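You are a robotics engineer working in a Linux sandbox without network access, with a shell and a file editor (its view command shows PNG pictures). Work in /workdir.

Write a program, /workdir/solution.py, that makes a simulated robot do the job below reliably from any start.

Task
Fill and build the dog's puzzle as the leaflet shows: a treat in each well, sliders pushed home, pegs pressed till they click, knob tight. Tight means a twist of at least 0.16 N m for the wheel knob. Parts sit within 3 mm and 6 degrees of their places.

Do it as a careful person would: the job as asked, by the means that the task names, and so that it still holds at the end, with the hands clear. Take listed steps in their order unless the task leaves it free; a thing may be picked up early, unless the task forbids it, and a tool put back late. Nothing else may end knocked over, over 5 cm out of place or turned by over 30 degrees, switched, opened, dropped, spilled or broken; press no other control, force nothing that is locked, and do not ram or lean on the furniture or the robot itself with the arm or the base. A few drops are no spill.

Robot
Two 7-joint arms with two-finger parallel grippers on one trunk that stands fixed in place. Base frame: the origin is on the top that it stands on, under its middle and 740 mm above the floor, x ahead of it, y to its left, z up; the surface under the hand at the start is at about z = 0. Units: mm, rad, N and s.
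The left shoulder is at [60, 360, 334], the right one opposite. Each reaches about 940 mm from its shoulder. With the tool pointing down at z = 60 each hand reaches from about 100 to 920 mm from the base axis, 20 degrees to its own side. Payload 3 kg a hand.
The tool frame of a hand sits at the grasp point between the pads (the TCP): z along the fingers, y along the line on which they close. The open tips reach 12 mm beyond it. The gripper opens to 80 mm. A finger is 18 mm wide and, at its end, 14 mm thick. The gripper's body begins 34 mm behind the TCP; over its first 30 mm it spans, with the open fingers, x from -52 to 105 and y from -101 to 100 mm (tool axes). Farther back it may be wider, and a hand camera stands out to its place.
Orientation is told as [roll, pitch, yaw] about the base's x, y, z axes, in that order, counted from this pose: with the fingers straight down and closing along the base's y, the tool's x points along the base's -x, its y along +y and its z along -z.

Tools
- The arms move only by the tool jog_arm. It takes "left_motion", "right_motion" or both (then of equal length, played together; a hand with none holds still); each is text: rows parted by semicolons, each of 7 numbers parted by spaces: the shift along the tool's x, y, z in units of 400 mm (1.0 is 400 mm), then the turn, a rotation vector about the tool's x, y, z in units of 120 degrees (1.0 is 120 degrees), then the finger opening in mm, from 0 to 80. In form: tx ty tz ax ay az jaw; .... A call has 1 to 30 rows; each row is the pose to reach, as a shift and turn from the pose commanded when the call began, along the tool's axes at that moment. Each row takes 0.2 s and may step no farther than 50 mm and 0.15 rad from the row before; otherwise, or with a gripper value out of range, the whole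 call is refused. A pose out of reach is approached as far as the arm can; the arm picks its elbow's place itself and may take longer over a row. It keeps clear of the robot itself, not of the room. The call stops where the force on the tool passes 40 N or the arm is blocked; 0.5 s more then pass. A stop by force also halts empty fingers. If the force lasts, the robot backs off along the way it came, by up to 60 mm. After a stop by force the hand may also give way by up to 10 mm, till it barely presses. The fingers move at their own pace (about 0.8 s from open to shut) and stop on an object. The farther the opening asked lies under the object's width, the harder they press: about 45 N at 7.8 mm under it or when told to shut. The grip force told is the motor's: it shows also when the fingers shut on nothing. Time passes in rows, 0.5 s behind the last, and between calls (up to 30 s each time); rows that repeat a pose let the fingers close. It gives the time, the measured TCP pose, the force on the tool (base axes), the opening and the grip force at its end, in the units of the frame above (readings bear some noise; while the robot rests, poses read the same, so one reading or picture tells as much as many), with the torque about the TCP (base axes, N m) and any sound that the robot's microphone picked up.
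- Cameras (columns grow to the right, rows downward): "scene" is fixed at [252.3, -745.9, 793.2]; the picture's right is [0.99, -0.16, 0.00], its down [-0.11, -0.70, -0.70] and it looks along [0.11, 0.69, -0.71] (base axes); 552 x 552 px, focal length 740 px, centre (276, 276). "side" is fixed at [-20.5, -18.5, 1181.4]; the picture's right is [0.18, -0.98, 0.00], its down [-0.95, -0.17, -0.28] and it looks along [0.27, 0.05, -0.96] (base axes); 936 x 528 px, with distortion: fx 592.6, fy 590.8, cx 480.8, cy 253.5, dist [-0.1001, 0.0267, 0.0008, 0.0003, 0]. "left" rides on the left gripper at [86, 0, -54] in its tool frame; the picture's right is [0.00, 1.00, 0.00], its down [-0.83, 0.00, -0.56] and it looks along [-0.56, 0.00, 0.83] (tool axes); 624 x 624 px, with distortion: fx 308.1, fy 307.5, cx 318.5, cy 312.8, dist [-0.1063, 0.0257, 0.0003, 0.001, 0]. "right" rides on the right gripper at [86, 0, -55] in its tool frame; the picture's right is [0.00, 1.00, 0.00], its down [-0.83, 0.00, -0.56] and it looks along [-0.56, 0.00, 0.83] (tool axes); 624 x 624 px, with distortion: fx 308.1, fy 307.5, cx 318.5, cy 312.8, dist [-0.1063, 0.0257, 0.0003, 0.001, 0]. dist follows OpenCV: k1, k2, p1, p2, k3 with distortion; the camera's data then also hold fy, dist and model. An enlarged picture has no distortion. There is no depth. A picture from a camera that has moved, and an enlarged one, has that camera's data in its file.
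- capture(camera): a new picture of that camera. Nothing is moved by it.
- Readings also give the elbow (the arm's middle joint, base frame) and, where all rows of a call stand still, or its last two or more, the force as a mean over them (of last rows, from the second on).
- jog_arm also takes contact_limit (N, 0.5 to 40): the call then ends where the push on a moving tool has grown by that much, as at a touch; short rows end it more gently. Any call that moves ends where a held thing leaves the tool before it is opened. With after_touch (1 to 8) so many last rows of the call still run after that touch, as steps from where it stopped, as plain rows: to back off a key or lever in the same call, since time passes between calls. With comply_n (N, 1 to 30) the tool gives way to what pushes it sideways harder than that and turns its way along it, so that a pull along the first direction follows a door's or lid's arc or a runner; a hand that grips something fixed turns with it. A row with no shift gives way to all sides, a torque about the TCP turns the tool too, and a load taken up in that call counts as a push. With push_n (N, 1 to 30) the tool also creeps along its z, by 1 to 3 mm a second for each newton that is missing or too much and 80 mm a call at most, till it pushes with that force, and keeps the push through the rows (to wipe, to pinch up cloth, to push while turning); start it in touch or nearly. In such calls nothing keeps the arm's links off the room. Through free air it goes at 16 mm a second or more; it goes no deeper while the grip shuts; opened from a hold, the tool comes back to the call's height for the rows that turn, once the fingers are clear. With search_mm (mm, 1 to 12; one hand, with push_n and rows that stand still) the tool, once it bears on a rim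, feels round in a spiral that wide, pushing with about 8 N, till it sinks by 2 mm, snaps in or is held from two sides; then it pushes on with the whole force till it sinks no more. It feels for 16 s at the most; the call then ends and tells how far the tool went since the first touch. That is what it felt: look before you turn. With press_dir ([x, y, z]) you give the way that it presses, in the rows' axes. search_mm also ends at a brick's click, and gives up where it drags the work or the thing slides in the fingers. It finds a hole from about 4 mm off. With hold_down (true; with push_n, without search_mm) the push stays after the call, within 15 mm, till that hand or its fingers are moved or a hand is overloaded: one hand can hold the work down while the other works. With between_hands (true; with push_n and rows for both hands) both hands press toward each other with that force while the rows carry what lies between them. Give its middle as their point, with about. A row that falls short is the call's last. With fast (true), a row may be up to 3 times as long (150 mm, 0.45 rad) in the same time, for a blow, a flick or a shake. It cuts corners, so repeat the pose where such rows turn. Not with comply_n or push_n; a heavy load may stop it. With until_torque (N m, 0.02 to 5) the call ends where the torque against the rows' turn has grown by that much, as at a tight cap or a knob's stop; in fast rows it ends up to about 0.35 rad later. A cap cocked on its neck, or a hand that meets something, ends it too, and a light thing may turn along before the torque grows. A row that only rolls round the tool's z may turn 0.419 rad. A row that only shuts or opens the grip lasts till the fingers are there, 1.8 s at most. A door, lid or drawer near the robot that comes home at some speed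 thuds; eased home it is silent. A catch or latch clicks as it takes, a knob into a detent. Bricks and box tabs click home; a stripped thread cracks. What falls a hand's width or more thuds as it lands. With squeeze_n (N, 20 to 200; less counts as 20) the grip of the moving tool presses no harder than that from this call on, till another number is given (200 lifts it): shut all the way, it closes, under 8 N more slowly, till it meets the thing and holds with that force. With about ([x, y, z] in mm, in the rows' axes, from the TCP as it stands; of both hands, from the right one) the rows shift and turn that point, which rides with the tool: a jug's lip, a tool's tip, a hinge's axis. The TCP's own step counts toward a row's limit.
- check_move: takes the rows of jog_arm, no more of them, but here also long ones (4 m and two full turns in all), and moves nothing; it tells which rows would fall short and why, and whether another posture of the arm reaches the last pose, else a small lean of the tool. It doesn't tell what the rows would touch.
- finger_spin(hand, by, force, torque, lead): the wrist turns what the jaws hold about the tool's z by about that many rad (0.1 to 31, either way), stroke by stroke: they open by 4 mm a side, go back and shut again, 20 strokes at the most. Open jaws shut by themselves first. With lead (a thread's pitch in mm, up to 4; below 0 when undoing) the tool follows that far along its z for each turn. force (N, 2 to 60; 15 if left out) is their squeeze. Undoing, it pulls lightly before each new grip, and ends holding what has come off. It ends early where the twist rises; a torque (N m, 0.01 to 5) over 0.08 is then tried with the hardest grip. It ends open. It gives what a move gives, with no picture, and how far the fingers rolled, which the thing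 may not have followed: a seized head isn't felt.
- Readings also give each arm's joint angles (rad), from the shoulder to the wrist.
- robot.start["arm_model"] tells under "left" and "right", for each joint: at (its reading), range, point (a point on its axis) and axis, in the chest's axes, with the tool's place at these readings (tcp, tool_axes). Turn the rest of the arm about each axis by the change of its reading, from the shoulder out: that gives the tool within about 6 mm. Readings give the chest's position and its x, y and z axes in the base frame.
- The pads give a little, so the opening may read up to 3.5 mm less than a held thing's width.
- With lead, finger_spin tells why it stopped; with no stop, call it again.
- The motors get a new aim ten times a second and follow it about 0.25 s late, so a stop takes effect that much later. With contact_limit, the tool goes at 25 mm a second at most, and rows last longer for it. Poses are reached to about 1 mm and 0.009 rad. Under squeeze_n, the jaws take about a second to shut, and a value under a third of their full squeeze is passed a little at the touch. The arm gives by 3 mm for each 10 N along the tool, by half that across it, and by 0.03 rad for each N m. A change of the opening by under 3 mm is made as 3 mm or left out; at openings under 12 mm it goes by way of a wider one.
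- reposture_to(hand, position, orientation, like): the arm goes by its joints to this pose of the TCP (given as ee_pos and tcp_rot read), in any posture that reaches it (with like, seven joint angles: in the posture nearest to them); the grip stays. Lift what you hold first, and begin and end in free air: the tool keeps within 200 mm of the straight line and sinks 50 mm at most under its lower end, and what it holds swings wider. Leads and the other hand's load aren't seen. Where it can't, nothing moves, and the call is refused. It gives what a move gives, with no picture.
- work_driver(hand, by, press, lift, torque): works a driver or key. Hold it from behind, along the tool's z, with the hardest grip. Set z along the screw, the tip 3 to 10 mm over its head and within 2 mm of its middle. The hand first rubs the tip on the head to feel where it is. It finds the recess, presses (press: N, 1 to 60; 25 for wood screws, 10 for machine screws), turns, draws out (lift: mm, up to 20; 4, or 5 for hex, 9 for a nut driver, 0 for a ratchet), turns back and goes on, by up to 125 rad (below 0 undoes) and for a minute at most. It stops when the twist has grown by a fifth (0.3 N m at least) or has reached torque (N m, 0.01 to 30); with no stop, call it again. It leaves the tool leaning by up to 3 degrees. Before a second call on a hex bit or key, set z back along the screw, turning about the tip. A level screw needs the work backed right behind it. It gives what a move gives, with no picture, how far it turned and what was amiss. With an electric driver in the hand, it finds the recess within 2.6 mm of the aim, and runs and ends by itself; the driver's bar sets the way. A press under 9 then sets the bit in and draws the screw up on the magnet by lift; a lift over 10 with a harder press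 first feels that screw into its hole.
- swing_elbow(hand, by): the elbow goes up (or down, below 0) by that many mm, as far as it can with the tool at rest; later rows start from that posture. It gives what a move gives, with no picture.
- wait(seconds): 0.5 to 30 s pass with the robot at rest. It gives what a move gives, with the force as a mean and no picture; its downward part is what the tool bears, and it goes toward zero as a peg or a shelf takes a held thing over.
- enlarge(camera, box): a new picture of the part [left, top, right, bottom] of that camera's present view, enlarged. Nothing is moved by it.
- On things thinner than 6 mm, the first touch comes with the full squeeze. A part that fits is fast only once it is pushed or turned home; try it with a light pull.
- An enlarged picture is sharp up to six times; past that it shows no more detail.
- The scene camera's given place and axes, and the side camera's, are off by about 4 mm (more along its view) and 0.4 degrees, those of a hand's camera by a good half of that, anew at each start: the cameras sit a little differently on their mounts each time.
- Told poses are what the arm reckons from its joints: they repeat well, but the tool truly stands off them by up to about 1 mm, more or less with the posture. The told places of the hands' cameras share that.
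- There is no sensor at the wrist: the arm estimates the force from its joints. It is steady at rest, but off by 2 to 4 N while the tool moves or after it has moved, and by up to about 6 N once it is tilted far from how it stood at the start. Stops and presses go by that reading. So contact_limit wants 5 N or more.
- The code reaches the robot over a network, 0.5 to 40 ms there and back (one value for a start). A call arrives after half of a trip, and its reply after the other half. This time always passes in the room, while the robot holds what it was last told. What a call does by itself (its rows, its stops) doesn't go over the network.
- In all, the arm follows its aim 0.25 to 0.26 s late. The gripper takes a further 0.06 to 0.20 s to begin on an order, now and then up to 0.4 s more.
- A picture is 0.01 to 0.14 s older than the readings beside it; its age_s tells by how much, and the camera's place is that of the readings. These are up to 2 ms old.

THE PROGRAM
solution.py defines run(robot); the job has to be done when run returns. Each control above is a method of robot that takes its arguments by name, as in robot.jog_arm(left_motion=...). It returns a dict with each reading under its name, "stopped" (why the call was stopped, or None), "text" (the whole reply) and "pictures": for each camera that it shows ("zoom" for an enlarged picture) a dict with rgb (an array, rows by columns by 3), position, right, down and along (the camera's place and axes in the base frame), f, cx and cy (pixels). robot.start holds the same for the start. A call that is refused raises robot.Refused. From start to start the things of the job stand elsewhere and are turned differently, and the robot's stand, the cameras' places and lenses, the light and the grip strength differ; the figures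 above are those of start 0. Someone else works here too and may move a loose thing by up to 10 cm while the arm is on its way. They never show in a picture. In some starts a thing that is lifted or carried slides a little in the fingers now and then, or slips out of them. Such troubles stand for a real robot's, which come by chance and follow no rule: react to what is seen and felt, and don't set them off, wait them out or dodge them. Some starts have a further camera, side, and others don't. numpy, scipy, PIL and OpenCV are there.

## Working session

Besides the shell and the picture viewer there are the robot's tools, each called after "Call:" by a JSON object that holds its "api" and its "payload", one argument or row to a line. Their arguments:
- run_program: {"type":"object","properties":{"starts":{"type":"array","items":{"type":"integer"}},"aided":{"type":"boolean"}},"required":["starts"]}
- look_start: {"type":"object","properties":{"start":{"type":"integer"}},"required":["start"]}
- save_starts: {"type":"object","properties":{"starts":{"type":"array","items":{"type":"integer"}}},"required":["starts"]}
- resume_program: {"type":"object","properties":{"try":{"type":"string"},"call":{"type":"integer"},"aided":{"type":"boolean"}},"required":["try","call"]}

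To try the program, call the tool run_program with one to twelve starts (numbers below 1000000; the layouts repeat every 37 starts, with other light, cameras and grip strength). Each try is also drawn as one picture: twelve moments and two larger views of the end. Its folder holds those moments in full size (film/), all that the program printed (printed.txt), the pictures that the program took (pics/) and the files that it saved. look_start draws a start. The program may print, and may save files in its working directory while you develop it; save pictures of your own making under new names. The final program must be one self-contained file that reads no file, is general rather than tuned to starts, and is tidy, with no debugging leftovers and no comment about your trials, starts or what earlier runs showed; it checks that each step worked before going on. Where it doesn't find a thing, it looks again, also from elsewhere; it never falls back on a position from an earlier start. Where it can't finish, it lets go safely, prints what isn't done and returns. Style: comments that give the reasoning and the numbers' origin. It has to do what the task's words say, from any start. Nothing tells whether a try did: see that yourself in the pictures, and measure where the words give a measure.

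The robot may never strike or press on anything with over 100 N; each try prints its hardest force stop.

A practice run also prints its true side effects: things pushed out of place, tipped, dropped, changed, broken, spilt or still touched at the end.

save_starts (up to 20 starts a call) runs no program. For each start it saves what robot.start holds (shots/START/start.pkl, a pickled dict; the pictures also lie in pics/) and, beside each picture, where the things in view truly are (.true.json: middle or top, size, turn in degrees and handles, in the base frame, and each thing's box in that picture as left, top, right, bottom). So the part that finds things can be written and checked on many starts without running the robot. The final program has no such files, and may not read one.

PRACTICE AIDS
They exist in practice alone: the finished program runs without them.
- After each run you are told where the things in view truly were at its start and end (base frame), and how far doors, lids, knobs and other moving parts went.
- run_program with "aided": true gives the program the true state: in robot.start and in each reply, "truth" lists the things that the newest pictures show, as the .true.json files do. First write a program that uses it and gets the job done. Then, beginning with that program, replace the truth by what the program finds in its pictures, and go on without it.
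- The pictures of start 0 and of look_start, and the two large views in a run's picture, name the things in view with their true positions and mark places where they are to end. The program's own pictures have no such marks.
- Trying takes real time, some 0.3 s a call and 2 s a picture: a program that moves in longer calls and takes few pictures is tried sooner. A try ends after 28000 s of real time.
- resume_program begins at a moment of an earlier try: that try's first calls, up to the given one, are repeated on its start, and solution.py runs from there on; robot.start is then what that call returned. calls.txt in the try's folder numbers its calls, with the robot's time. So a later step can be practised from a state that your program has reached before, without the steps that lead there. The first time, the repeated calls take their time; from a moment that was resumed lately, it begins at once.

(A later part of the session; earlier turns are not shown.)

View /workdir/runs/052_start1024/film.png

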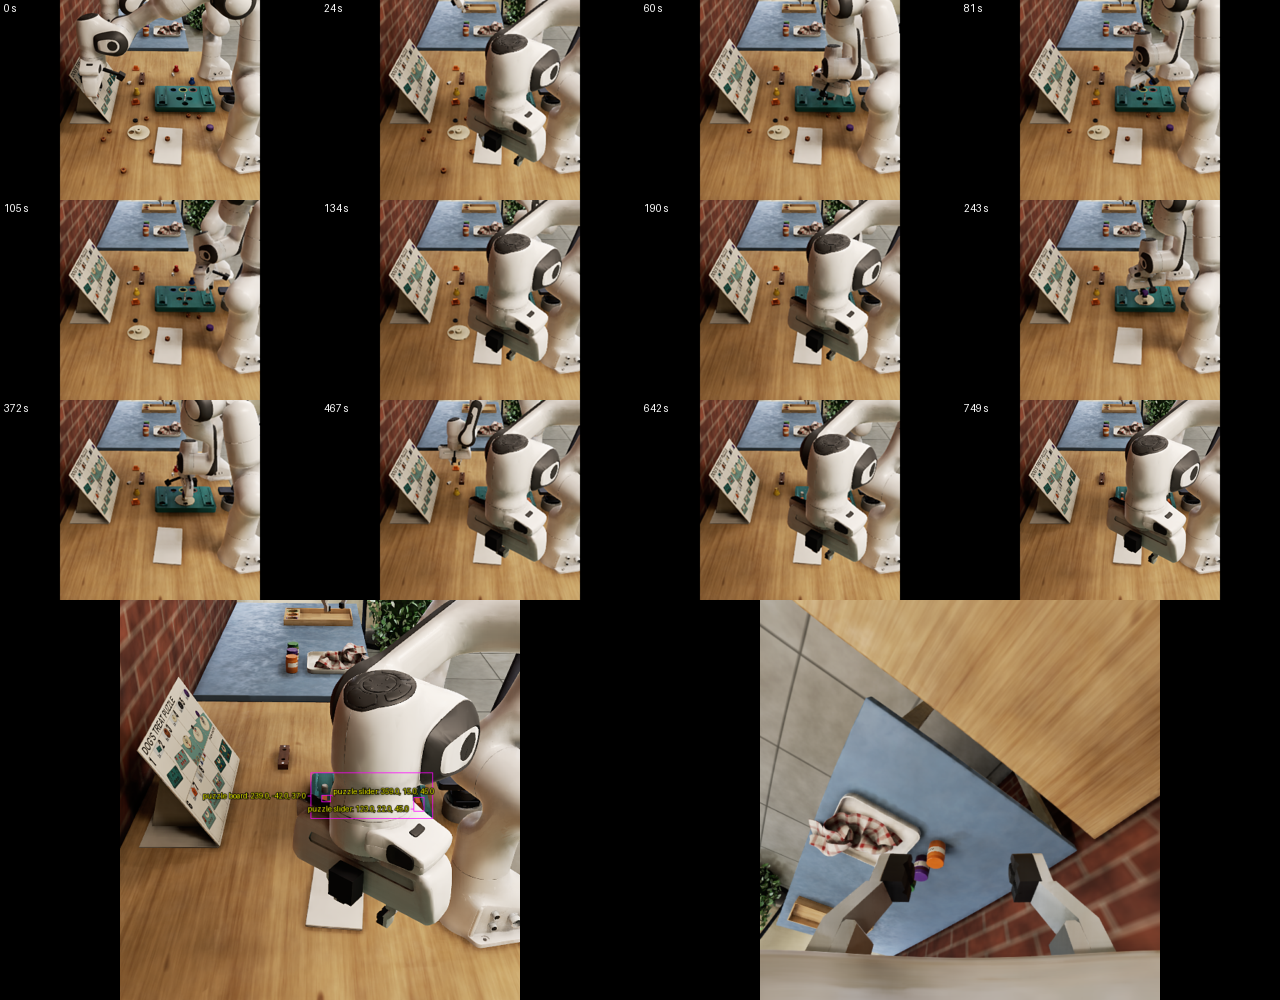

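```bash
cd /workdir; cat src/j_job.py
```

```text
# ---------------------------------------------------------------------------------------------
# The leaflet's steps
# ---------------------------------------------------------------------------------------------

TRIES = 12
KNOB_TORQUE = 0.25  # N m: the 0.16 asked for, and half as much again for the reading's error
KNOB_RUN = 2 * math.pi * 8 / KNOB_PITCH  # rad, from the thread's start down to the collar
KNOB_SPIN = 7.5  # rad a call: three strokes of the wrist
HANDLE = 13.0  # from a slider's middle to the end of its handle


class Job(Worker):
    """Does the leaflet's steps and checks each of them."""

    def __init__(self, robot):
        super().__init__(robot)
        self.mishaps = (Trouble, robot.Refused, np.linalg.LinAlgError, cv2.error)
        self.fast = set()  # the places whose parts were felt to go on, in or under something
        self.screwed = 0.0  # how far the knob has been turned on its thread
        self.nudges = Counter()  # how often each treat has been drawn toward its well's middle
        self.done, self.doubtful = set(), set()

    # Putting a part in

    def goal(self, place, attempt):
        board, shape = self.scene.board, place.kind.shape
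        goal = Goal(board.to_base(place.entry), board.yaw if place.kind.period else None)
        if shape is TREAT:
            # The fingers don't fit into a well, so a treat is let go in the well's mouth, or
            # between the lips of a channel, and falls the rest. It lands in the middle only
            # if it is level then, and if the camera has had its top in sight.
            goal.slack, goal.give, goal.leans = BOARD_TOP + 8 - WELL_FLOOR, 0.12, (-0.3, 1.1)
            goal.either_end = attempt > 2  # better on its head than not in the well at all
        elif shape is PEG:
            goal.slack = 1.5
        elif shape is KNOB:  # the wrist has to turn it about its own axis
            goal.leans, goal.slop, goal.give, goal.screwed = (0, 0), 0.04, 0.02, True
        return goal

    def fetch(self, place, attempt):
        """Gives a hand that holds the place's part in a way that suits the place."""
        if self.active.load:
            return self.active
        kind, goal = place.kind, self.goal(place, attempt)
        things = [thing for thing in self.scene.loose if thing.kind is kind]
        if not things:
            raise Trouble(f"no {kind.name} is to be seen")
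        plans = [self.planner(thing).plan(thing, goal, direct_only=True) for thing in things]
        thing = things[np.argmin([plan.cost if plan else math.inf for plan in plans])]
        for _ in range(4):
            try:
                hand, stop = self.take(thing, goal)
            except Impasse:
                self.make_room(thing)
                raise
            if stop is None:
                return hand
            thing = self.set_down(hand, stop)
        raise Trouble(f"the {kind.name} can't be turned the right way")

    def insert(self, hand, place, attempt):
        put = self.bring(hand, lambda: self.goal(place, attempt), on_board=True)
        shape, seat = place.kind.shape, put.tool.middle[2]
        if shape is KNOB and np.linalg.norm(hand.load.pose.middle[:2]) > 2.5:
            raise Misfit("the knob sits too far off the wrist's axis")
        foot = hand.load.carried_by(put.tool).foot
        self.lower(put, seat + max(0, place.rim - foot) + 4)
        push = {"hold": 1, "push_n": 8, "press_dir": (hand.aim_axes.T @ -UP).tolist()}
        # The knob and a peg go only 3 mm past the rim, too little to tell at a touch. A light
        # push takes the hand 1.5 mm past their entry, as the pads give, unless they are on the rim.
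        if shape in (KNOB, PEG):
            hand.go(**push)
            seat += place.entry[2] - foot - 1.5
        short = hand.position[2] - seat
        # A treat that touches the rim would tumble. A slider may hang a few degrees askew, yet
        # be well down between its 6.5 mm rails.
        allowed = 1.2 if shape is TREAT else 3.2 if shape is SLIDER else 2.0
        # From the rim, a spiral finds the way in. By a part that is in already it would drag the
        # board and shake the treats aside. It would also dent a treat, and it can turn the wheel,
        # which therefore gets a new look first.
        if short > allowed - 0.5 and shape is not TREAT and (shape is not WHEEL or attempt):
            hand.go(search_mm=3.5, **push)
            short = hand.position[2] - seat
        if short > allowed:
            raise Trouble(f"the {place.kind.name} stays {short:.1f} mm above its seat")
        self.scene.placed[place.name], hand.load = place.thing(place.entry), None
        if shape is KNOB:  # half a turn makes the thread take before the fingers let go
            self.screwed = hand.spin(math.pi, KNOB_TORQUE)[0]
        elif shape in (WHEEL, COLLAR):
            self.fast.add(place.name)
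        self.let_go(put)

    # Checking a part

    def stands_proud(self, place):
        """Whether a peg or the knob has yet to go down; its height is open till then."""
        return self.scene.placed[place.name].foot > place.home[2] + 1

    def likeliest(self, place, view):
        """The part's pose by colour, along what freedom it has in its place; None if not found."""
        pose, kind = self.scene.placed[place.name].pose, place.kind
        twists, materials = [np.zeros(6)], kind.materials
        points = kind.shape.rings[-1] * [0.75, 0.75, 1]
        if kind.shape is WHEEL:  # the board and a treat show through its window
            twists = [np.r_[0, 0, 0, 0.05 * step * UP] for step in range(-63, 63)]
            points = 0.8 * WHEEL.window + 0.2 * WHEEL.window.mean(0)
            materials = ("teal", "black", *SHADED_TREAT)
        elif kind.shape is SLIDER:
            twists = [np.r_[0, y - pose.middle[1], 0, 0, 0, 0] for y in range(-70, 64, 2)]
            points = 0.85 * SLIDER.hull[::8]
        poses = [pose.moved(twist).carried_by(self.scene.board) for twist in twists]
        shares = share(view, np.array([pose.to_base(points) for pose in poses]), *materials)
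        best = np.argmax(shares - 0.001 * np.abs(twists) @ [1, 1, 1, WINDOW, WINDOW, WINDOW])
        return poses[best] if shares[best] > 0.3 else None

    def inspect(self, place, hand, view, covers):
        """The part's pose in the board's frame, if this view shows it in its place."""
        scene, shape = self.scene, place.kind.shape
        believed = scene.placed[place.name].pose
        freedom = shifts(2 * X_AXIS, 2 * Y_AXIS) + (swings(0.1 * UP) if shape is SLIDER else [])
        if shape is TREAT:  # only its top shows in the well
            pose, score = fit([view], shape, believed.carried_by(scene.board), freedom, (5, 2),
                              covers, above=TREAT_TOP - 0.5)
            pose = pose.seen_from(scene.board) if score > 0.4 else believed
            return pose if scene.shows_treat(view, place) else None
        start = self.likeliest(place, view)
        if not start:
            return None
        zoom = hand.zoom(view, start.middle, shape)
        pose, score = fit([zoom], shape, start, freedom, (5, 2), covers, above=BOARD_TOP + 0.5)
        if shape is WHEEL:
            pose = fit_window(zoom, pose, covers)[0]
        pose = pose.seen_from(scene.board)
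        # A part that sits too high also seems shifted, by half as much, to a slanting camera.
        off = np.linalg.norm((pose.middle - believed.middle)[:1 if shape is SLIDER else 2])
        return pose if score > 0.3 and off < (6 if self.stands_proud(place) else 2.5) else None

    def measure(self, place):
        """The part's pose in the board's frame, or None if two clear views don't show it there."""
        scene, shape = self.scene, place.kind.shape
        thing = scene.placed[place.name]
        face = thing.pose.to_base(WHEEL.window if shape is WHEEL else 0.75 * shape.rings[-1])
        hand, eyes, misses = self.active, [], 0
        while misses < 2:
            if len(eyes) > 5:
                raise Trouble(f"the {place.name} is hidden from all sides")
            middle = scene.board.to_base(face.mean(0))
            sight = hand.eye - middle
            if eyes or not np.linalg.norm(sight[:2]) < sight[2] < 280:
                hand = self.viewpoint(middle, eyes)
            eyes.append(hand.eye)
            view, covers = self.see_board(hand), scene.higher_than(thing.top)
            if view and view.shows(scene.board.to_base(face), covers) > 0.7:
                pose = self.inspect(place, hand, view, covers)
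                if pose:
                    return pose
                misses += 1
        return None

    def check(self, place):
        """The part's pose in the board's frame. One that isn't there has to be searched for,
        unless it is held fast: to pull at that would lift the board."""
        pose = self.measure(place)
        self.doubtful.discard(place.name)
        if not pose and place.name not in self.fast:
            del self.scene.placed[place.name]
            raise Trouble(f"the {place.name} is not seen in its place")
        if not pose:
            self.doubtful.add(place.name)
        return pose or self.scene.placed[place.name].pose

    # Bringing a part home

    def reach_with_fingers(self, place, ways, jaw=0):
        """Brings the fingers above the start of the best of the straight ways over a part.

        ways() gives the TCP's starts, its ends and the tool's axes, where the board now is.
        Only what rises over the board's top is kept clear of, so a fingertip may go into a well.
        """
        def choose():
            planner, (*ends, axes) = self.planner(self.scene.placed[place.name]), ways()
            planner.relief = Relief(body for body in planner.bodies if body[:, 2].max() > BOARD_TOP)
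            pairs = [pair for hand in self.hands for pair in
                     zip(*(planner.stances(hand, row, axes, jaw, jaw, 0.5) for row in ends))]
            return handiest(replace(start, cost=start.cost + end.cost, onward=(end.tool,))
                            for start, end in pairs if start and end)

        stance = self.home_in(choose, self.see_board, jaw)
        if not stance:
            raise Impasse(f"no hand reaches the {place.name}")
        return stance, stance.onward[0].middle

    def centre_treat(self, place, seen):
        """Draws a treat that has bounced against its well's wall back to the middle.

        One finger fits into the well. The open hand is rolled, so that the other finger passes
        over the rails and the lower one bears with its outer edge. On the treat's leading side
        that edge would tip it, so those directions are left out.
        """
        off = (seen.middle - place.home) * [1, 1, 0]

        def ways():
            board = self.scene.board
            sides = [(side, board.yaw + yaw) for side in (-1, 1) for yaw in YAWS
                     if level(yaw + side * math.pi / 2) @ unit(off) > -0.75]
            axes = np.array([attitude(yaw) @ turn(side * 0.25 * X_AXIS) for side, yaw in sides])
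            # This point of the tip centres the leaning finger in the well. Its edge lies 1.4 mm
            # lower, which by the arm's give presses on the treat with about 4 N.
            tips = np.array([(0, side * 48.5, 12) for side, _ in sides])
            top = board.to_base([*place.home[:2], TREAT_TOP])
            middles = top - np.einsum("nij,nj->ni", axes, tips)
            return middles + board.axes @ off / 2, middles - board.axes @ off / 2, axes

        self.nudges[place.name] += 1
        start, end = self.reach_with_fingers(place, ways, jaw=80)
        if self.lower(start, start.tool.middle[2] + 25) < 4:  # else it stands on the well's rim
            start.hand.go(end, step=1, touching=True)
        self.rise(start.hand, start.hover)

    def push_home(self, place, seen):
        """Pushes a slider by its handle from behind, which leaves it free to follow its rails."""
        x, tips = place.home[0], BOARD_TOP + 14.5  # over the lips, and 12 mm down the handle

        def ways():
            board = self.scene.board
            axes = np.array([attitude(board.yaw + quarter * math.pi / 2, lean)
                             for quarter in range(4) for lean in GRIP_LEANS[[0, 1, 2, 3, 6]]])
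            pads = np.einsum("nij,mj->nmi", axes, box((-9, 9), (-14, 14), spread(-9, 12)))
            heights = tips - pads[..., 2].min(1)
            bearing = pads[..., 2] + heights[:, None] < BOARD_TOP + SLIDER.height
            lead = np.where(bearing, pads @ board.axes[:, 1], -np.inf).max(1)
            return *(board.to_base(np.column_stack([0 * lead + x, y - HANDLE - lead, heights]))
                     for y in (seen.middle[1] - 5, SLIDER_HOME)), axes

        start, end = self.reach_with_fingers(place, ways)
        hand, forward = start.hand, self.scene.board.axes[:, 1]
        if self.lower(start, start.tool.middle[2] + 18) > 2:
            raise Trouble(f"the fingers met something behind the {place.name}")
        self.fast.add(place.name)
        # The board itself slides at 8 N, so the last stretch is slow and ends at a touch.
        if apart(start.tool.middle, end) > 8:
            hand.go(end - 4 * forward, step=5, touching=True, contact_limit=GUARD)
        hand.go(end + 1.2 * forward, step=1, touching=True, contact_limit=5)
        reached = SLIDER_HOME + min(0, (hand.position - end) @ forward)
        self.scene.placed[place.name] = place.thing((x, reached, BOARD_TOP))
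        hand.go(hand.aim - 5 * forward)
        self.rise(hand, start.hover)

    def press_home(self, place):
        """Presses a peg on its top till it clicks."""
        def ways():
            leans = np.tile(GRIP_LEANS[:3], len(YAWS))
            axes = np.array([attitude(YAWS[k // 3], lean) for k, lean in enumerate(leans)])
            tips = np.array([[-9.0 * (lean > 0), 0, 12] for lean in leans])  # what touches first
            top = self.scene.board.to_base(place.entry + PEG.height * UP)
            start = top - np.einsum("nij,nj->ni", axes, tips)
            return start + 2 * UP, start - 6 * UP, axes

        start, end = self.reach_with_fingers(place, ways)
        hand = start.hand
        if self.lower(start, start.tool.middle[2] + 12) > 2:
            raise Trouble(f"the {place.name} stands too high to be in its hole")
        # The arm gives under the push, so each deeper aim adds about 6 N, up to the 40 N stop.
        # It also slips aside, which cocks the peg: the aim yields to that, at 1.5 mm for 10 N.
        aim, idle = end.copy(), hand.force
        for _ in range(8):
            reply = hand.go(aim, step=1.5, touching=True)
            clicked = "snap" in reply["text"]
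            if clicked or reply["stopped"]:
                break
            aim = aim + np.clip(0.15 * (hand.force - idle), -1, 1) * [1, 1, 0] - 2.5 * UP
        # A peg that is down, without the click being heard now, has clicked before.
        if clicked or hand.position[2] < end[2] + 2:
            self.scene.placed[place.name] = place.thing(place.home)
        else:  # it stands askew, and may yield to a push from another side
            self.refused.append(start)
        if clicked:
            self.fast.add(place.name)
        self.rise(hand, start.hover)

    def regrip(self, place, foot):
        """Brings open fingers straight down past the knob, round a part that is on the post."""
        stack = [thing for thing in self.scene.placed.values()
                 if apart(thing.pose.middle, POST) < 5 and thing.foot > place.home[2] - 1]

        def choose():
            grips = self.planner(*stack).grips(place.thing(foot).carried_by(self.scene.board))
            return min((grip for grip in grips if grip.tool.axes[2, 2] < -0.999),
                       key=lambda grip: grip.cost + grip.cramp, default=None)

        grip = self.home_in(choose, self.see_board, jaw=2 * KNOB.radius + APPROACH)
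        if not grip:
            raise Impasse(f"no hand reaches the {place.name} from straight above")
        if self.lower(grip, POST_TOP + 35) > 2:
            raise Trouble(f"the fingers met something beside the {place.name}")
        grip.hand.width = 2 * KNOB.radius + 2
        return grip

    def turn_wheel(self, place, seen):
        grip = self.regrip(place, place.home)
        hand = grip.hand
        hand.go(jaw=0, touching=True, squeeze_n=20)
        hand.go(axes=turn_z(-seen.yaw) @ hand.aim_axes, touching=True)
        self.let_go(grip)

    def tighten(self, place):
        """Screws the knob down its thread till the twist rises.

        One that gets stiff before half of its run sits askew, and one that never does has not
        taken the thread: either is taken off again.
        """
        grip = self.regrip(place, np.mean([place.home, place.entry], 0))
        hand, stiff = grip.hand, False
        hand.go(touching=True, squeeze_n=200)  # the last turn needs the hardest grip
        while not stiff and self.screwed < 1.5 * KNOB_RUN:
            self.screwed += KNOB_SPIN  # counted beforehand, should the call be broken off
            rolled, stiff = hand.spin(KNOB_SPIN, KNOB_TORQUE)
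            self.screwed += max(rolled, 0 if stiff else math.pi) - KNOB_SPIN
        if stiff and self.screwed > KNOB_RUN / 2:
            self.scene.placed[place.name] = place.thing(place.home)
            self.fast.add(place.name)
            self.let_go(grip)
            return
        for _ in range(4):
            self.screwed = max(0.0, self.screwed - abs(hand.spin(-31.0, 2 * KNOB_TORQUE)[0]))
            if hand.gap < grip.width + 1:  # undoing ends with the fingers shut on what came off
                knob = self.scene.placed.pop(place.name).carried_by(self.scene.board)
                hand.load, hand.jaw = Thing(knob.kind, knob.pose.seen_from(hand.tool)), 0.0
                raise Misfit("the knob did not run down its thread")
        raise Trouble("the knob neither gets tight nor comes off")

    def correction(self, place, seen):
        """What a part that is on the board still needs, or None."""
        shape = place.kind.shape
        # Of the 3 mm allowed, about 1 mm is left for the camera's error.
        if shape is TREAT and apart(seen.middle, place.home) > 2.1:
            if self.nudges[place.name] < 4:
                return lambda: self.centre_treat(place, seen)
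            print(f"{place.name}: it lies in its well, but stays off the middle")
        if shape is SLIDER and seen.middle[1] < SLIDER_HOME - 1.8:
            return lambda: self.push_home(place, seen)
        if shape is WHEEL and abs(seen.yaw) > 0.05:  # half of the 6 degrees allowed
            return lambda: self.turn_wheel(place, seen)
        if self.stands_proud(place):
            return lambda: self.press_home(place) if shape is PEG else self.tighten(place)
        return None

    # The whole job

    def fill(self, place, attempt):
        """One step of the leaflet, taken up wherever an earlier attempt left it."""
        scene, kind = self.scene, place.kind
        if attempt == TRIES // 2 and not self.active.load:  # something may have been misread
            scene.loose.clear()
            self.get_bearings(1)
        if place.name not in scene.placed and not self.active.load:
            at_hand = any(thing.kind is kind for thing in scene.loose)
            if not at_hand or (attempt and scene.missing(kind) > 0):  # one may have been dropped
                self.search(kind, thorough=not at_hand)
        if place.name not in scene.placed:
            self.insert(self.fetch(place, attempt), place, attempt)
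        for _ in range(3):
            correction = self.correction(place, self.check(place))
            if not correction:
                return
            correction()
        raise Trouble(f"the {place.name} is not home yet")

    def persist(self, what, step):
        """Runs a step till it works, and tells if it did. Each new attempt looks anew."""
        for attempt in range(TRIES):
            if attempt % 4 == 0:  # what the arms refuse depends on the posture they come from
                self.refused.clear()
            try:
                step(attempt)
                return True
            except Impasse as trouble:
                print(f"{what}: {trouble}")
                self.refused.clear()
                self.tidy_up(unload=False, park=attempt % 2 == 1)
            except self.mishaps as trouble:
                print(f"{what}: {trouble}")
                self.tidy_up(unload=isinstance(trouble, Misfit) or attempt % 3 == 2)
        return False

    def tidy_up(self, unload, park=False):
        for _ in range(3):
            try:
                self.recover()
                if unload and self.active.load:
                    self.set_down(self.active)
                if park:
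                    self.park(self.active)
                return
            except self.mishaps as trouble:
                print(trouble)

    def work(self):
        """Goes through the leaflet, then looks once more at all that can still be seen."""
        if not self.persist("looking round", self.get_bearings):
            return
        in_sight = [place for place in PLACES if place.kind.shape not in (TREAT, COLLAR)]
        for place in PLACES + in_sight:
            self.done.discard(place.name)
            if self.persist(place.name, lambda attempt, place=place: self.fill(place, attempt)):
                self.done.add(place.name)
            elif place.name not in self.fast:  # the later steps would shut a gap in
                return

    def withdraw(self):
        self.tidy_up(unload=True)
        for hand in sorted(self.hands, key=lambda hand: hand is not self.active):
            with contextlib.suppress(*self.mishaps):
                self.park(hand)

    def report(self):
        left = [place.name for place in PLACES if place.name not in self.done]
        print("Not done: " + ", ".join(left) if left else "The puzzle is filled and built.")
        if self.doubtful:
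            print("Felt to go home, but not seen there: " + ", ".join(sorted(self.doubtful)))


def run(robot):
    job = Job(robot)
    try:
        job.work()
    finally:
        job.withdraw()
        job.report()
```

```bash
cd /workdir; cat src/i_worker.py
```

```text
# ---------------------------------------------------------------------------------------------
# Looking round, travelling, taking and setting down
# ---------------------------------------------------------------------------------------------

# TCP x, y (for the left hand), z and lean for looking over the table. A lean of 0.6 points the
# camera straight down. The first sees a whole half; the others see behind and between things.
LOOKOUTS = [(540, 370, 420, 0.45), (470, 600, 340, 0.5), (420, 0, 360, 0.35),
            (330, 620, 260, 0.75), (600, 150, 340, 0.3), (400, 60, 300, 0.75)]
# Heights to travel at, and insets (see Arm.corners). The knob's top is at 89, the leaflet's at 245.
AIRWAYS = [(0, 0), (90, 0), (130, 0), (180, 0), (130, 0.4), (260, 0), (260, 0.4), (330, 0.8)]
IN_THE_OPEN = np.array([420.0, 0.0, 0.0])  # away from the shoulders, the mast and the leaflet
SURE, LIKELY = 0.45, 0.3  # a part in plain view scores over 0.5, a look-alike up to 0.4
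GUARD = 8.0  # N; the force reading is off by up to 4 N while the tool moves


class Worker:
    """Both hands, what they have seen, and the moves that every step is made of."""

    def __init__(self, robot):
        self.link = Link(robot)
        self.hands = [Hand(self.link, name) for name in ("left", "right")]
        self.active = self.hands[0]  # one hand works at a time, while the other is parked
        self.scene = Scene()
        self.refused = []  # stances that turned out not to work

    def planner(self, *without):
        return Planner(self.scene, self.hands, self.refused, without)

    # Travelling

    def ways(self, hand, goal, lowest):
        """The corners of the ways that clear everything, the lowest first, or of the least bad."""
        if self.scene.board is None:
            yield hand.corners(goal, AIRWAYS[-1][0], 0)
            return
        relief = Relief(self.scene.bodies())
        points = [HAND_BODY, finger_points(0, max(hand.gap, 40))]
        points = np.vstack(points + ([np.vstack(hand.load.bodies())[::4]] if hand.load else []))
        if apart(hand.aim, goal.middle) > 150:  # things may have been moved into a long way
            lowest = max(lowest, 130)
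        best, least = None, math.inf
        for height, inset in dict.fromkeys((max(z, lowest), inset) for z, inset in AIRWAYS):
            corners = hand.corners(goal, height, inset)
            positions, axes = map(np.array, zip(*hand.route(corners, 0.15)))
            # Fast rows cut corners, so the way needs more headroom than its ends have.
            ends = np.minimum(*(np.linalg.norm(positions - end, axis=1)
                                for end in (hand.aim, goal.middle)))
            lack = relief.lowest(positions, axes, points)[1] + np.minimum(ends / 3, 15)
            fault = max(0, (lack - positions[:, 2]).max())
            fault += 30 * (hand.chain.solve(positions[::3], axes[::3])[1].min() < 0)
            if fault < least:
                best, least = corners, fault
            if not fault:
                yield corners
        if least:
            yield best

    def course(self, hand, goal, jaw, lowest, then):
        """Rows to the goal, and whether the robot can run them and go on to the poses after."""
        # Close to the other arm, short rows give the robot the time to swing its elbow clear.
        ends = hand.chain.solve([hand.aim, goal.middle], [hand.aim_axes, goal.axes])[0]
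        pace = 0.25 if hand.chain.crowding(ends).any() else 0.7
        for corners in self.ways(hand, goal, lowest):
            poses = [(*pose, jaw) for pose in hand.route(corners, pace)]
            if abs(goal.axes[2, 1]) > 0.03:  # the route keeps the closing line level
                poses.append((goal.middle, goal.axes, jaw))
            if not hand.falls_short(poses + [(pose.middle, pose.axes, jaw) for pose in then]):
                return poses, True
        return poses, False

    def fly(self, hand, goal, jaw=None, lowest=0, then=(), insist=False):
        """Goes to a pose through free air. Tells whether the robot can."""
        hand.raise_elbow()
        jaw = hand.jaw if jaw is None else jaw
        poses, possible = self.course(hand, goal, jaw, lowest, then)
        leaving = apart(hand.aim, goal.middle) > 100
        if (hand.twist > 0.7 and not possible) or (hand.twist > 1.5 and leaving):
            self.rise(hand, 180)
            self.rise(hand, 280, UP + level(heading(IN_THE_OPEN - hand.aim)))
            hand.untwist()
            hand.parked = False
            poses, possible = self.course(hand, goal, jaw, lowest, then)
        if possible or insist:
            hand.parked = False
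            way = [(hand.aim, hand.aim_axes, jaw), *poses]
            stopped = hand.play(poses, fast=True)["stopped"]
            if stopped and not insist:
                reached = np.argmin([np.linalg.norm(pose[0] - hand.aim) for pose in way])
                for pose in way[:reached][:-3:-1]:  # two rows back, off whatever it has met
                    hand.go(*pose)
                raise Trouble(f"the {hand.name} hand was stopped on its way: {stopped}")
        return possible

    def park(self, hand):
        """Out to its own side and above the leaflet, clear of the other arm."""
        if not hand.parked:
            goal = Pose(*hand.pose_at((420, 0.9 * hand.side, 350, 0, 0)))
            self.fly(hand, goal, lowest=200, insist=True)
            hand.parked = np.linalg.norm(hand.position - goal.middle) < 100

    def travel(self, hand, goal, jaw=None, lowest=0, then=()):
        self.park(self.hands[hand is self.hands[0]])
        self.active = hand
        return self.fly(hand, goal, jaw, lowest, then)

    def approach(self, stance, jaw=None):
        """Goes to the height above a stance. One that doesn't get there isn't tried again."""
        self.refused.append(stance)
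        if not self.travel(stance.hand, stance.above, jaw, then=[stance.tool, *stance.onward]):
            return False
        self.refused.pop()
        return True

    def home_in(self, choose, look, jaw=None):
        """Goes above the chosen stance, looks and chooses anew, till the hand is above it already.

        Gives that stance, or None when there is none to choose.
        """
        looker = None
        for _ in range(30):
            stance = choose()
            if stance is None or (stance.hand is looker and stance.is_near()):
                return stance
            if self.approach(stance, jaw):
                looker = stance.hand if look(stance.hand) else None
                if not looker:
                    self.refused.append(stance)
        return None

    def rise(self, hand, height, way=UP):
        if hand.aim[2] < height:
            hand.go(hand.aim + (height - hand.aim[2]) * way, step=35)

    def lower(self, stance, clear):
        """Comes down into a stance, feeling its way below the clear height.

        Gives how far above it the hand stays. Guarded rows run at 25 mm/s, so with the arm's
        lag and give a touch ends below 35 N.
        """
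        hand, tool = stance.hand, stance.tool
        poses = hand.straight(stance.at(hand.aim[2]), tool.axes)
        clear = hand.aim[2] if stance.slanting else np.clip(clear, tool.middle[2] + 5, hand.aim[2])
        heights = np.linspace(hand.aim[2], clear, math.ceil((hand.aim[2] - clear) / 25) + 1)
        poses += [(stance.at(height), tool.axes, hand.jaw) for height in heights[1:]]
        if hand.play(poses)["stopped"] or OUT_OF_REACH == hand.go(
                tool.middle, tool.axes, step=5, touching=True, contact_limit=GUARD)["stopped"]:
            self.refused.append(stance)
            raise Trouble(f"the {hand.name} hand can't come down there")
        return hand.position[2] - tool.middle[2]

    # Looking

    def lookout(self, hand, number, shift=0.0):
        x, y, z, lean = LOOKOUTS[number]
        goal = Pose(np.array([x - shift, hand.side * y, z]), attitude(0, lean))
        return self.travel(hand, goal, 80, lowest=min(z, 330))

    def viewpoint(self, point, unlike=()):
        """Brings a camera to look steeply down on a point, from close by and from a new side."""
        axes = [attitude(yaw, lean) for yaw in YAWS for lean in (0.3, 0.6)]

        def choose():
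            planner, places = self.planner(), [point + 25 * UP] * len(axes)
            return handiest(
                stance for hand in self.hands
                for stance in filter(None, planner.stances(hand, places, axes, 0, 50, 80))
                if all(apart(stance.above.to_base(hand.seat), eye) > 60 for eye in unlike))

        if not self.home_in(choose, lambda hand: True, jaw=50):
            raise Impasse("no hand gets a close view")
        return self.active

    def over_board(self, hand):
        """200 mm above the board a camera sees all of it."""
        away = self.scene.board.middle - hand.chain.shoulder
        radius = np.clip(math.hypot(*away[:2]), 380, 720)
        for shy in (0, 30, 60):  # a radius nearer the middle of the reach, should the arm balk
            goal = hand.pose_at((radius + np.sign(550 - radius) * shy, heading(away), 200, 0, 0))
            if self.travel(hand, Pose(*goal), None if hand.load else 80, lowest=200):
                break

    def get_bearings(self, attempt):
        """Gauges both cameras and finds the table, the board, the obstacles and the parts."""
        views = []
        for hand, number in zip([*self.hands, self.hands[1]], (0, 0, 2)):
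            if not self.lookout(hand, number, shift=25.0 * (attempt % 4)):
                raise Trouble(f"the {hand.name} hand doesn't get a view of the table")
            views.append(hand.look(gauge=number == 0))
        self.scene.find_table(views)
        self.scene.find_board(views)
        self.scene.find_fixtures(views)
        self.take_stock(self.active, views[-1])
        for hand in self.hands[::-1]:
            for number in (0, 1):
                if self.lookout(hand, number):
                    self.take_stock(hand, hand.look())
        for hand in self.hands:  # parts close to the mast and the shoulders
            for number in (5, 3):
                if any(map(self.scene.missing, KINDS.values())) and self.lookout(hand, number):
                    self.take_stock(hand, hand.look())

    def take_stock(self, hand, view, on_board=False, least=SURE):
        """Forgets what is gone from a view, and looks closely at what may be a missing part."""
        scene = self.scene
        scene.forget_gone(view)
        if on_board:
            scene.note_fallen_treats(view)
        for kind in KINDS.values():
            places = scene.sightings(view, kind, on_board) if scene.missing(kind) > 0 else []
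            for place in places[:scene.missing(kind) + 2]:
                if scene.missing(kind) > 0:
                    thing = locate(hand.zoom(view, place, kind.shape), kind, place,
                                   scene.floors(place), least)
                    if thing and not scene.twin(thing):
                        scene.loose.append(thing)

    def search(self, kind, thorough):
        """Looks from more and more places, and on the board too, till one more such part shows."""
        missing = self.scene.missing(kind)

        def shows_one(hand, least=SURE):
            self.take_stock(hand, hand.look(), True, least)
            return self.scene.missing(kind) < missing

        if shows_one(self.active):
            return
        self.over_board(self.active)
        with contextlib.suppress(Trouble):  # were it moved, its parts would pass for loose ones
            self.see_board(self.active)
        if shows_one(self.active):
            return
        rounds = [((0, 2, 1), SURE), ((3, 4, 5), SURE), ((0, 2), LIKELY)]
        for numbers, least in rounds if thorough else rounds[:1]:
            for hand in sorted(self.hands, key=lambda hand: hand.parked):
                if any(self.lookout(hand, number) and shows_one(hand, least) for number in numbers):
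                    return

    def see_board(self, hand):
        """Measures the board with this hand's camera, which cancels most of the arm's error.

        Gives the view, or None if the hand had to go up to find the board again. A good fit
        scores about 0.8; a weak one counts only if it confirms what is known.
        """
        scene, view = self.scene, hand.look()
        board, score = scene.fit_board([view], scene.board, hand.covers())
        change = board.seen_from(scene.board)
        confirms = np.linalg.norm(change.middle) < 2.5 and abs(change.yaw) < 0.02
        if score > (0.35 if confirms else 0.5):
            scene.board = board
            return view
        self.over_board(hand)
        scene.find_board([hand.look()], hand.covers())
        return None

    def see_load(self, hand, view):
        """Measures how the load sits, as it can slide and turn. Tells whether it was seen."""
        thing, y = hand.carried, hand.axes[:, 1]
        shape, zoom = thing.kind.shape, hand.zoom(view, thing.pose.middle, thing.kind.shape)
        # A treat is soft: it shows as thin as the pads stand apart, which give by 0.8 mm.
        thinner = max(0, 1 - (hand.gap + 0.8) / hand.width) if shape is TREAT else 0
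        squash = np.eye(3) - thinner * np.outer(y, y)
        before = Pose(thing.pose.middle, squash @ thing.pose.axes)
        sight = unit(before.middle - view.camera.middle)
        across = shifts(2 * np.cross(y, sight), 0.4 * y)
        pose, score = fit([zoom], shape, before, across, (3, 1.5))
        # Its depth and tilt hardly show, so they are changed only for a plainly better fit.
        # A false tilt of a few degrees can gain 0.1 on the slider's many parallel edges.
        deep = across + shifts(3 * sight)
        free = deep + swings(0.1 * y)
        guesses = [(pose, deep), (pose, free)]
        if np.linalg.norm(pose.middle - before.middle) > 1.5 or score < 0.5:
            guesses.insert(1, (before.moved(np.r_[-5 * UP, 0, 0, 0]), deep))
            guesses += [(before.moved(np.r_[0, 0, 0, swing * y]), free) for swing in (0.3, -0.3)]
        for start, freedom in guesses:
            trial = fit([zoom], shape, start, freedom, (5, 1.5))
            lead = 0.13 if shape is SLIDER and freedom is free else 0.04
            pose, score = trial if trial[1] > score + lead else (pose, score)
        if score > 0.25:
            axes = Rotation.from_matrix(np.linalg.solve(squash, pose.axes)).as_matrix()
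            hand.load = Thing(thing.kind, Pose(pose.middle, axes).seen_from(hand.tool))
        return score > 0.25

    def see_again(self, hand, thing):
        view = hand.look()
        self.take_stock(hand, view)
        if thing in self.scene.loose:
            self.scene.loose.remove(thing)
            place = thing.pose.middle
            seen = locate(hand.zoom(view, place, thing.kind.shape), thing.kind, place,
                          self.scene.floors(place), LIKELY, thing.pose)
            if seen and not self.scene.twin(seen):
                thing.pose = seen.pose
                self.scene.loose.append(thing)
                return
        raise Trouble(f"the {thing.kind.name} is no longer where it was seen")

    # Taking and setting down

    def take(self, thing, goal):
        """Picks a thing up, for a goal if it has one. Gives the hand, and any stopover."""
        looker = None  # the hand that has just had a close look at the thing
        for _ in range(80):
            planner = self.planner(thing)
            plan = (goal and planner.plan(thing, goal)) or planner.rescue(thing)
            if not plan:
                if looker:
                    break
                looker = self.viewpoint(thing.pose.middle)
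            elif plan.grip.hand is not looker or not plan.grip.is_near():
                if not self.approach(plan.grip, min(80, plan.grip.width + APPROACH)):
                    continue
                looker = plan.grip.hand
            else:
                self.grip(plan, thing)
                return looker, plan.stop
            try:
                self.see_again(looker, thing)
            except Trouble:  # it has been moved, or else it can't be seen from here
                self.refused += [plan.grip] if plan else []
                raise
        raise Impasse(f"no hand can take the {thing.kind.name} where it lies")

    def grip(self, plan, thing):
        stance, hand, name = plan.grip, plan.grip.hand, thing.kind.name
        hand.jaw = min(80, stance.width + APPROACH)
        short = self.lower(stance, thing.top + 20)
        self.scene.loose.remove(thing)
        if short > 2:
            self.refused.append(stance)
            self.rise(hand, stance.hover, stance.way_out)
            raise Trouble(f"the fingers met something on their way down to the {name}")
        # A treat is food: it gets the lightest squeeze that there is.
        hand.go(jaw=0, touching=True, squeeze_n=20 if name == "treat" else 40)
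        gap = hand.gap
        hand.width = max(gap, stance.width)
        # The pads give by up to 3.5 mm; any other opening means a miss or a wrong hold.
        if not (-4 < gap - stance.width < 1.5 if plan.square else gap > 10):
            self.refused.append(stance)
            self.let_go(stance)
            raise Trouble(f"the fingers stopped at {gap:.0f} mm, not on the {name}")
        middle = hand.tool.to_own(thing.pose.middle) * [1, 0, 1]  # closing has centred it
        hand.load = Thing(thing.kind, Pose(middle, stance.tool.axes.T @ thing.pose.axes))
        self.rise(hand, stance.hover + 10, stance.way_out)

    def bring(self, hand, goal_now, on_board):
        """Carries the load to above its goal and gives the stance to put it there."""
        name = hand.load.kind.name

        def choose():
            planner, terms = self.planner(), (hand, hand.load, hand.width, goal_now())
            return handiest(planner.puts(*terms) or planner.puts(*terms, eased=True))

        def look(_hand):
            view = self.see_board(hand) if on_board else hand.look()
            if view and not self.see_load(hand, view) and on_board:
                raise Misfit(f"the {name} is not made out between the fingers")
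            return view

        put = self.home_in(choose, look)
        if not put:
            raise Misfit(f"the {name} can't be put there as it is held")
        return put

    def let_go(self, stance):
        hand = stance.hand
        hand.load = None
        hand.go(jaw=min(80, hand.width + RELEASE), touching=True)
        self.rise(hand, stance.hover, stance.way_out)

    def set_down(self, hand, planned=None):
        """Puts the load on the table: at its planned stopover, else wherever and however it can."""
        kind = hand.load.kind
        stops = list(self.planner().stopovers(kind, math.pi, hand.position))
        stops += [replace(stop, slack=15, slop=math.pi, leans=(0, 0)) for stop in stops]
        for stop in filter(None, [planned, *stops]):
            with contextlib.suppress(Misfit):
                put = self.bring(hand, lambda stop=stop: stop, on_board=False)
                break
        else:
            raise Trouble(f"there is no place to set the {kind.name} down")
        self.lower(put, put.tool.middle[2] + 15)
        pose = hand.carried.pose
        axes = pose.axes if stop.tilt else turn_z(pose.yaw if kind.period else 0)
        self.let_go(put)
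        thing = Thing(kind, kind.resting(pose.middle, axes, 0))
        self.scene.loose.append(thing)
        self.see_again(hand, thing)
        return thing

    def make_room(self, thing):
        """Moves a part aside, if one keeps the hands from this thing."""
        def distance(other):
            return apart(other.pose.middle, thing.pose.middle)

        near = sorted((other for other in self.scene.loose if 0 < distance(other) < 150),
                      key=distance)
        for count, other in enumerate(near, 1):
            if self.planner(thing, *near[:count]).rescue(thing):
                self.set_down(*self.take(other, None))
                return

    def recover(self):
        """After trouble, frees the hand at work and lifts it straight up out of harm's way."""
        hand = self.active
        hand.track()
        if not hand.load and hand.gap > hand.jaw + 5:
            hand.go(jaw=min(80, hand.gap + RELEASE), touching=True)
        self.rise(hand, 160)
```

```bash
cd /workdir; cat src/a_head.py; ls runs/052_start1024/pics | grep png | tail -n 120 | tr '\n' ' '
```

```text
"""Fills and builds the dog's treat puzzle in the order of its leaflet.

Units are mm, rad, N and s. Things are found with the two hand cameras only, since the fixed
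cameras stand too far off for fits of a millimetre and the side camera may be missing.
"""
import contextlib
import math
import re
from collections import Counter
from dataclasses import dataclass, replace

import cv2
import numpy as np
from scipy import ndimage
from scipy.spatial.transform import Rotation

UP = np.array([0.0, 0.0, 1.0])


class Trouble(Exception):
    """A step did not go as planned; the caller looks again and tries anew."""


class Impasse(Trouble):
    """No stance is left that an arm reaches from its present posture."""


class Misfit(Trouble):
    """A hand holds its load in a way that won't do; it has to be set down and taken again."""


# ---------------------------------------------------------------------------------------------
# Small geometry
# ---------------------------------------------------------------------------------------------

FINGERS_DOWN = np.diag([-1.0, 1.0, -1.0])  # the tool's axes at roll = pitch = yaw = 0


def turn(rotvec):
    return Rotation.from_rotvec(rotvec).as_matrix()


def rotvec_of(matrix):
    return Rotation.from_matrix(matrix).as_rotvec()


def angle_between(axes, other):
    return np.linalg.norm(rotvec_of(axes.T @ other))


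def turn_z(angle):
    c, s = math.cos(angle), math.sin(angle)
    return np.array([[c, -s, 0.0], [s, c, 0.0], [0.0, 0.0, 1.0]])


def attitude(yaw, lean=0.0):
    """Tool axes with the closing line level. A lean above 0 raises the camera's side."""
    c, s = math.cos(lean), math.sin(lean)
    return turn_z(yaw) @ np.array([[c, 0.0, s], [0.0, 1.0, 0.0], [-s, 0.0, c]]) @ FINGERS_DOWN


def yaw_and_lean(axes):
    yaw = math.atan2(-axes[0, 1], axes[1, 1])
    along = turn_z(-yaw) @ axes[:, 2]
    return yaw, math.atan2(-along[0], -along[2])


def wrap(angle, period=2 * math.pi):
    return (angle + period / 2) % period - period / 2


def unit(vector):
    return np.asarray(vector, float) / np.linalg.norm(vector)


def level(angle):
    """The level direction at this angle from the base's x."""
    return np.array([math.cos(angle), math.sin(angle), 0.0])


def heading(vector):
    return math.atan2(vector[1], vector[0])


def apart(a, b):
    """Distance as seen from above."""
    return math.hypot(a[0] - b[0], a[1] - b[1])


242_right.png 243_zoom.png 246_right.png 247_zoom.png 255_right.png 256_zoom.png 261_right.png 262_zoom.png 267_right.png 268_zoom.png 278_right.png 279_zoom.png 288_right.png 289_zoom.png 294_left.png 311_left.png 312_zoom.png 331_left.png 332_zoom.png 340_left.png 343_left.png 344_left.png 345_zoom.png 348_left.png 349_zoom.png 356_left.png 357_zoom.png 363_left.png 364_zoom.png 367_left.png 374_left.png 375_zoom.png 380_right.png 381_zoom.png 389_right.png 390_zoom.png 395_right.png 396_zoom.png 399_right.png 406_right.png 407_zoom.png 410_right.png 411_zoom.png 419_right.png 420_zoom.png 425_right.png 426_zoom.png 429_right.png 430_zoom.png 437_right.png 438_zoom.png 443_right.png 444_zoom.png 448_right.png 449_zoom.png 456_right.png 457_zoom.png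 486_left.png 487_zoom.png 490_left.png 499_left.png 500_zoom.png 503_left.png 504_zoom.png 511_left.png 512_zoom.png 517_left.png 518_zoom.png 523_right.png 524_zoom.png 532_right.png 533_zoom.png 540_right.png 541_zoom.png 544_right.png 552_right.png 553_zoom.png 559_left.png 560_zoom.png 567_left.png 568_zoom.png 576_left.png 577_zoom.png 584_left.png 585_zoom.png 588_left.png 589_zoom.png 596_left.png 597_zoom.png 603_left.png 604_zoom.png 607_left.png 608_zoom.png 615_left.png 616_zoom.png 621_left.png 622_zoom.png 623_left.png 630_right.png 635_left.png 636_zoom.png 637_left.png 638_zoom.png 639_left.png 640_zoom.png 643_left.png 649_left.png 650_zoom.png 653_left.png 654_zoom.png 657_left.png 658_zoom.png 661_left.png 662_zoom.png 663_left.png 664_zoom.png 665_left.png 666_zoom.png 667_left.png 668_zoom.png 
```

```bash
cd /workdir; ls dev; ls tmp/*.py | head -80; sed -n 1,130p src/d_view.py; grep -n "def fit_board" -A28 src/g_scene.py; cat runs/052_start1024/pics/623_left.json
```

```text
build.sh
m_flip.py
m_flip2.py
m_survey.py
t_cramp.py
t_drop.py
t_knob.py
t_lag.py
t_nudge.py
t_off.py
t_peg.py
t_probe.py
t_read.py
t_roll.py
t_treats.py
t_twist.py
t_ut.py
wrap.py
x1.py
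x2.py
x3.py
x4.py
xlib.py
xsurvey.py
xutil.py
tmp/a.py
tmp/cl.py
tmp/drag.py
tmp/e1.py
tmp/e2.py
tmp/e3.py
tmp/e4.py
tmp/e40.py
tmp/e41.py
tmp/e42.py
tmp/e43.py
tmp/e44.py
tmp/e45.py
tmp/e5.py
tmp/ed.py
tmp/ed1.py
tmp/endview.py
tmp/k1.py
tmp/k10.py
tmp/k11.py
tmp/k12.py
tmp/k13.py
tmp/k14.py
tmp/k15.py
tmp/k16.py
tmp/k17.py
tmp/k18.py
tmp/k2.py
tmp/k20.py
tmp/k21.py
tmp/k22.py
tmp/k23.py
tmp/k24.py
tmp/k3.py
tmp/k4.py
tmp/k5.py
tmp/k6.py
tmp/k7.py
tmp/k8.py
tmp/k9.py
tmp/kn.py
tmp/m1.py
tmp/m10.py
tmp/m11.py
tmp/m2.py
tmp/m3.py
tmp/m4.py
tmp/m5.py
tmp/m6.py
tmp/m7.py
tmp/m8.py
tmp/m9.py
tmp/mont.py
tmp/p1.py
tmp/p2.py
tmp/p3.py
tmp/p4.py
tmp/pics.py
tmp/pk.py
tmp/pm.py
tmp/puts.py
tmp/px.py
tmp/short.py
tmp/sl.py
tmp/solution_clean_0910.py
tmp/solution_clean_1200.py
tmp/strip.py
tmp/t1.py
tmp/t10.py
tmp/t11.py
tmp/t12.py
tmp/t2.py
tmp/t3.py
tmp/t4.py
tmp/t5.py
tmp/t6.py
tmp/t7.py
tmp/t8.py
tmp/t9.py
tmp/tilt.py
# ---------------------------------------------------------------------------------------------
# Pictures, and fitting a shape's edges to them
# ---------------------------------------------------------------------------------------------

def box(xs, ys, zs):
    return np.array([[x, y, z] for x in xs for y in ys for z in zs], float)


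def finger_blocks(gap):
    """Corner points of the fingers' parts in the tool frame, for an opening."""
    blocks = []
    for side in (-1, 1):
        for block in (box((-9, 9), (0.5, 14), (-9, 11.5)),
                      np.vstack([box((-9, 9), (6, 16), (-9,)), box((-11, 11), (12, 28), (-36,))])):
            blocks.append((block + [0, gap / 2, 0]) * [1, side, 1])
    return blocks


@dataclass
class Pose:
    """Where a shape's own frame lies."""
    middle: np.ndarray
    axes: np.ndarray

    def to_base(self, points):
        return self.middle + np.asarray(points, float) @ self.axes.T

    def to_own(self, points):
        return (points - self.middle) @ self.axes

    def moved(self, twist):
        return Pose(self.middle + twist[:3], turn(twist[3:]) @ self.axes)

    def seen_from(self, other):
        return Pose(other.to_own(self.middle), other.axes.T @ self.axes)

    def carried_by(self, other):
        return Pose(other.to_base(self.middle), other.axes @ self.axes)

    @property
    def tilt(self):
        return math.acos(np.clip(self.axes[2, 2], -1, 1))

    @property
    def yaw(self):
        return heading(self.axes[:, 0])


class View:
    """A hand camera's picture, with the hand's pose and, once it is known, the camera's seat."""

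    def __init__(self, picture, tool, gap, seat=None):
        self.rgb, self.tool, self.gap = picture["rgb"], tool, gap
        self.focal = np.array([picture["f"], picture.get("fy") or picture["f"]], float)
        self.centre = np.array([picture["cx"], picture["cy"]], float)
        self.dist = np.zeros(5) if picture.get("dist") is None else np.array(picture["dist"])
        self.camera = Pose(np.array(picture["position"]) if seat is None else tool.to_base(seat),
                           np.array([picture[key] for key in ("right", "down", "along")]).T)
        # Logarithms make an edge count alike in light and shade; the 12 damps the grain in the
        # dark. Red against green counts double, as it parts the treats from the wood.
        red, green, blue = np.log(self.rgb.astype(np.float32) + 12).transpose(2, 0, 1)
        tones = np.dstack([(red + 2 * green + blue) / 4, 2 * (red - green), blue - green])
        self.tones = cv2.GaussianBlur(tones, (0, 0), 0.8)
        self.free = self.beside_the_hand()
        self.labels = None  # each pixel's material, once the wood's tone is known

    def project(self, points):
        own = self.camera.to_own(np.asarray(points, float))
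        x, y = np.moveaxis(own[..., :2] / np.maximum(own[..., 2:], 1), -1, 0)
        k1, k2, p1, p2, k3 = self.dist
        r2 = np.minimum(x * x + y * y, 3.0)  # the lens model holds up to the picture's corners
        gain = 1 + r2 * (k1 + r2 * (k2 + r2 * k3))
        bent = np.stack([x * gain + 2 * p1 * x * y + p2 * (r2 + 2 * x * x),
                         y * gain + p1 * (r2 + 2 * y * y) + 2 * p2 * x * y], -1)
        return self.centre + self.focal * bent

    def on_level(self, pixels, height):
        """Where the rays of these pixels meet a height."""
        bent = ((np.reshape(pixels, (-1, 1, 2)) - self.centre) / self.focal).astype(float)
        flat = cv2.undistortPoints(bent, np.eye(3), self.dist)[:, 0]
        rays = np.hstack([flat, np.ones((len(flat), 1))]) @ self.camera.axes.T
        return self.camera.middle + rays * (
            (height - self.camera.middle[2]) / np.minimum(rays[:, 2:], -1e-3))

    def scale(self, point):
        """Pixels for a millimetre at this point."""
        return self.focal[0] / max(self.camera.to_own(point)[2], 30)

    def cover(self, mask, points, value=1):
        """Paints the outline of a convex body into a mask."""
        pixels = np.clip(self.project(points), -5000, 5000).astype(np.float32)
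        cv2.fillConvexPoly(mask, np.round(cv2.convexHull(pixels) * 8).astype(np.int32), value,
                           shift=3)

    def beside_the_hand(self):
        mask = np.ones(self.rgb.shape[:2], np.uint8)
        for block in finger_blocks(self.gap):
            self.cover(mask, self.tool.to_base(block), 0)
        mask[max(0, int(self.project(self.tool.to_base([22, 40, -34]))[1])):] = 0  # the palm
        size = 2 * round(1.5 * self.scale(self.tool.middle)) + 1
        return cv2.erode(mask, np.ones((size, size), np.uint8), borderValue=1)

    def sample(self, image, pixels):
        """Image values at pixels (any array that ends in 2); 0 outside the picture."""
        grid = np.ascontiguousarray(pixels, np.float32).reshape(-1, pixels.shape[-2], 2)
        values = cv2.remap(image, grid, None, cv2.INTER_LINEAR)
        return values.reshape(pixels.shape[:-1] + image.shape[2:])

    def clear_of(self, covers):
        """A mask of the pixels that neither the hand nor one of these convex bodies hides."""
        free = self.free.copy()
        free[:4], free[-4:], free[:, :4], free[:, -4:] = 0, 0, 0, 0
        for body in covers:
            self.cover(free, body, 0)
        return free

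    def shows(self, points, covers=()):
        """The share of the points that are in sight."""
        return self.sample(self.clear_of(covers), self.project(points)).mean()


class Probes:
    """Lines across a shape's predicted edges in one view, with the edge strength along them."""

    COUNT = 41

    def __init__(self, view, shape, pose, reach, covers=(), above=-20.0):
        own, tangents = shape.edges(pose.to_own(view.camera.middle))
        points = pose.to_base(own)
        pixels = view.project(points)
151:    def fit_board(self, views, board, covers=()):
152-        """The board's pose and score, fitted with all that stands on it masked out."""
153-        covers = [*covers, *(board.to_base(body) for thing in self.placed.values()
154-                             for body in thing.bodies() if thing.kind.name != "treat")]
155-        return fit_board(views, board, covers)
156-
157-    def find_board(self, views, covers=()):
158-        """Looks for the board anywhere; its wells and rails tell which way round it lies."""
159-        teal = merged(views, BOARD_TOP, ("teal",), covers) * self.table
160-        strength, place, yaw = best_oblong(teal, 155, 105, np.radians(np.arange(0, 180, 5)))
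161-        board, score = max((self.fit_board(views, Pose(place, turn_z(yaw + flip)), covers)
162-                            for flip in (0, math.pi)), key=lambda fitted: fitted[1])
163-        if strength < 0.6 or score < 0.3:
164-            raise Trouble("the board is not seen")
165-        self.board = board
166-
167-    def find_leaflet(self, views):
168-        """The leaflet is a card of 420 by 297 mm that leans back at 55 degrees.
169-
170-        It hides at least 180 mm of the table behind its foot, which nothing else that is pale does.
171-        """
172-        card = merged(views, 0, ("pale", "teal"), ROBOT_BODIES + self.board_bodies()) > 0
173-        strength, place, yaw = best_oblong(np.where(card, 1, -1) * self.table, 90, 210,
174-                                           np.radians(np.arange(-30, 31, 3)))
175-        foot = Pose(place - 90 * level(yaw), turn_z(yaw))
176-        self.leaflet = [foot.to_base(box((x - 8, 190), (-220, 220), (0, (x + 10) * 1.43)))
177-                        for x in range(0, 170, 10)] if strength > 0.8 else []
178-
179-    def find_flat(self, views, shape, *materials):
{"position": [290.0, -110.9, 224.6], "right": [0.2585, 0.966, 0.0053], "down": [0.9034, -0.2397, -0.3554], "along": [-0.342, 0.0967, -0.9348], "f": 308.1, "cx": 318.5, "cy": 312.8, "fy": 307.5, "dist": [-0.1063, 0.0257, 0.0003, 0.001, 0], "model": "radial", "age_s": 0.039}
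```

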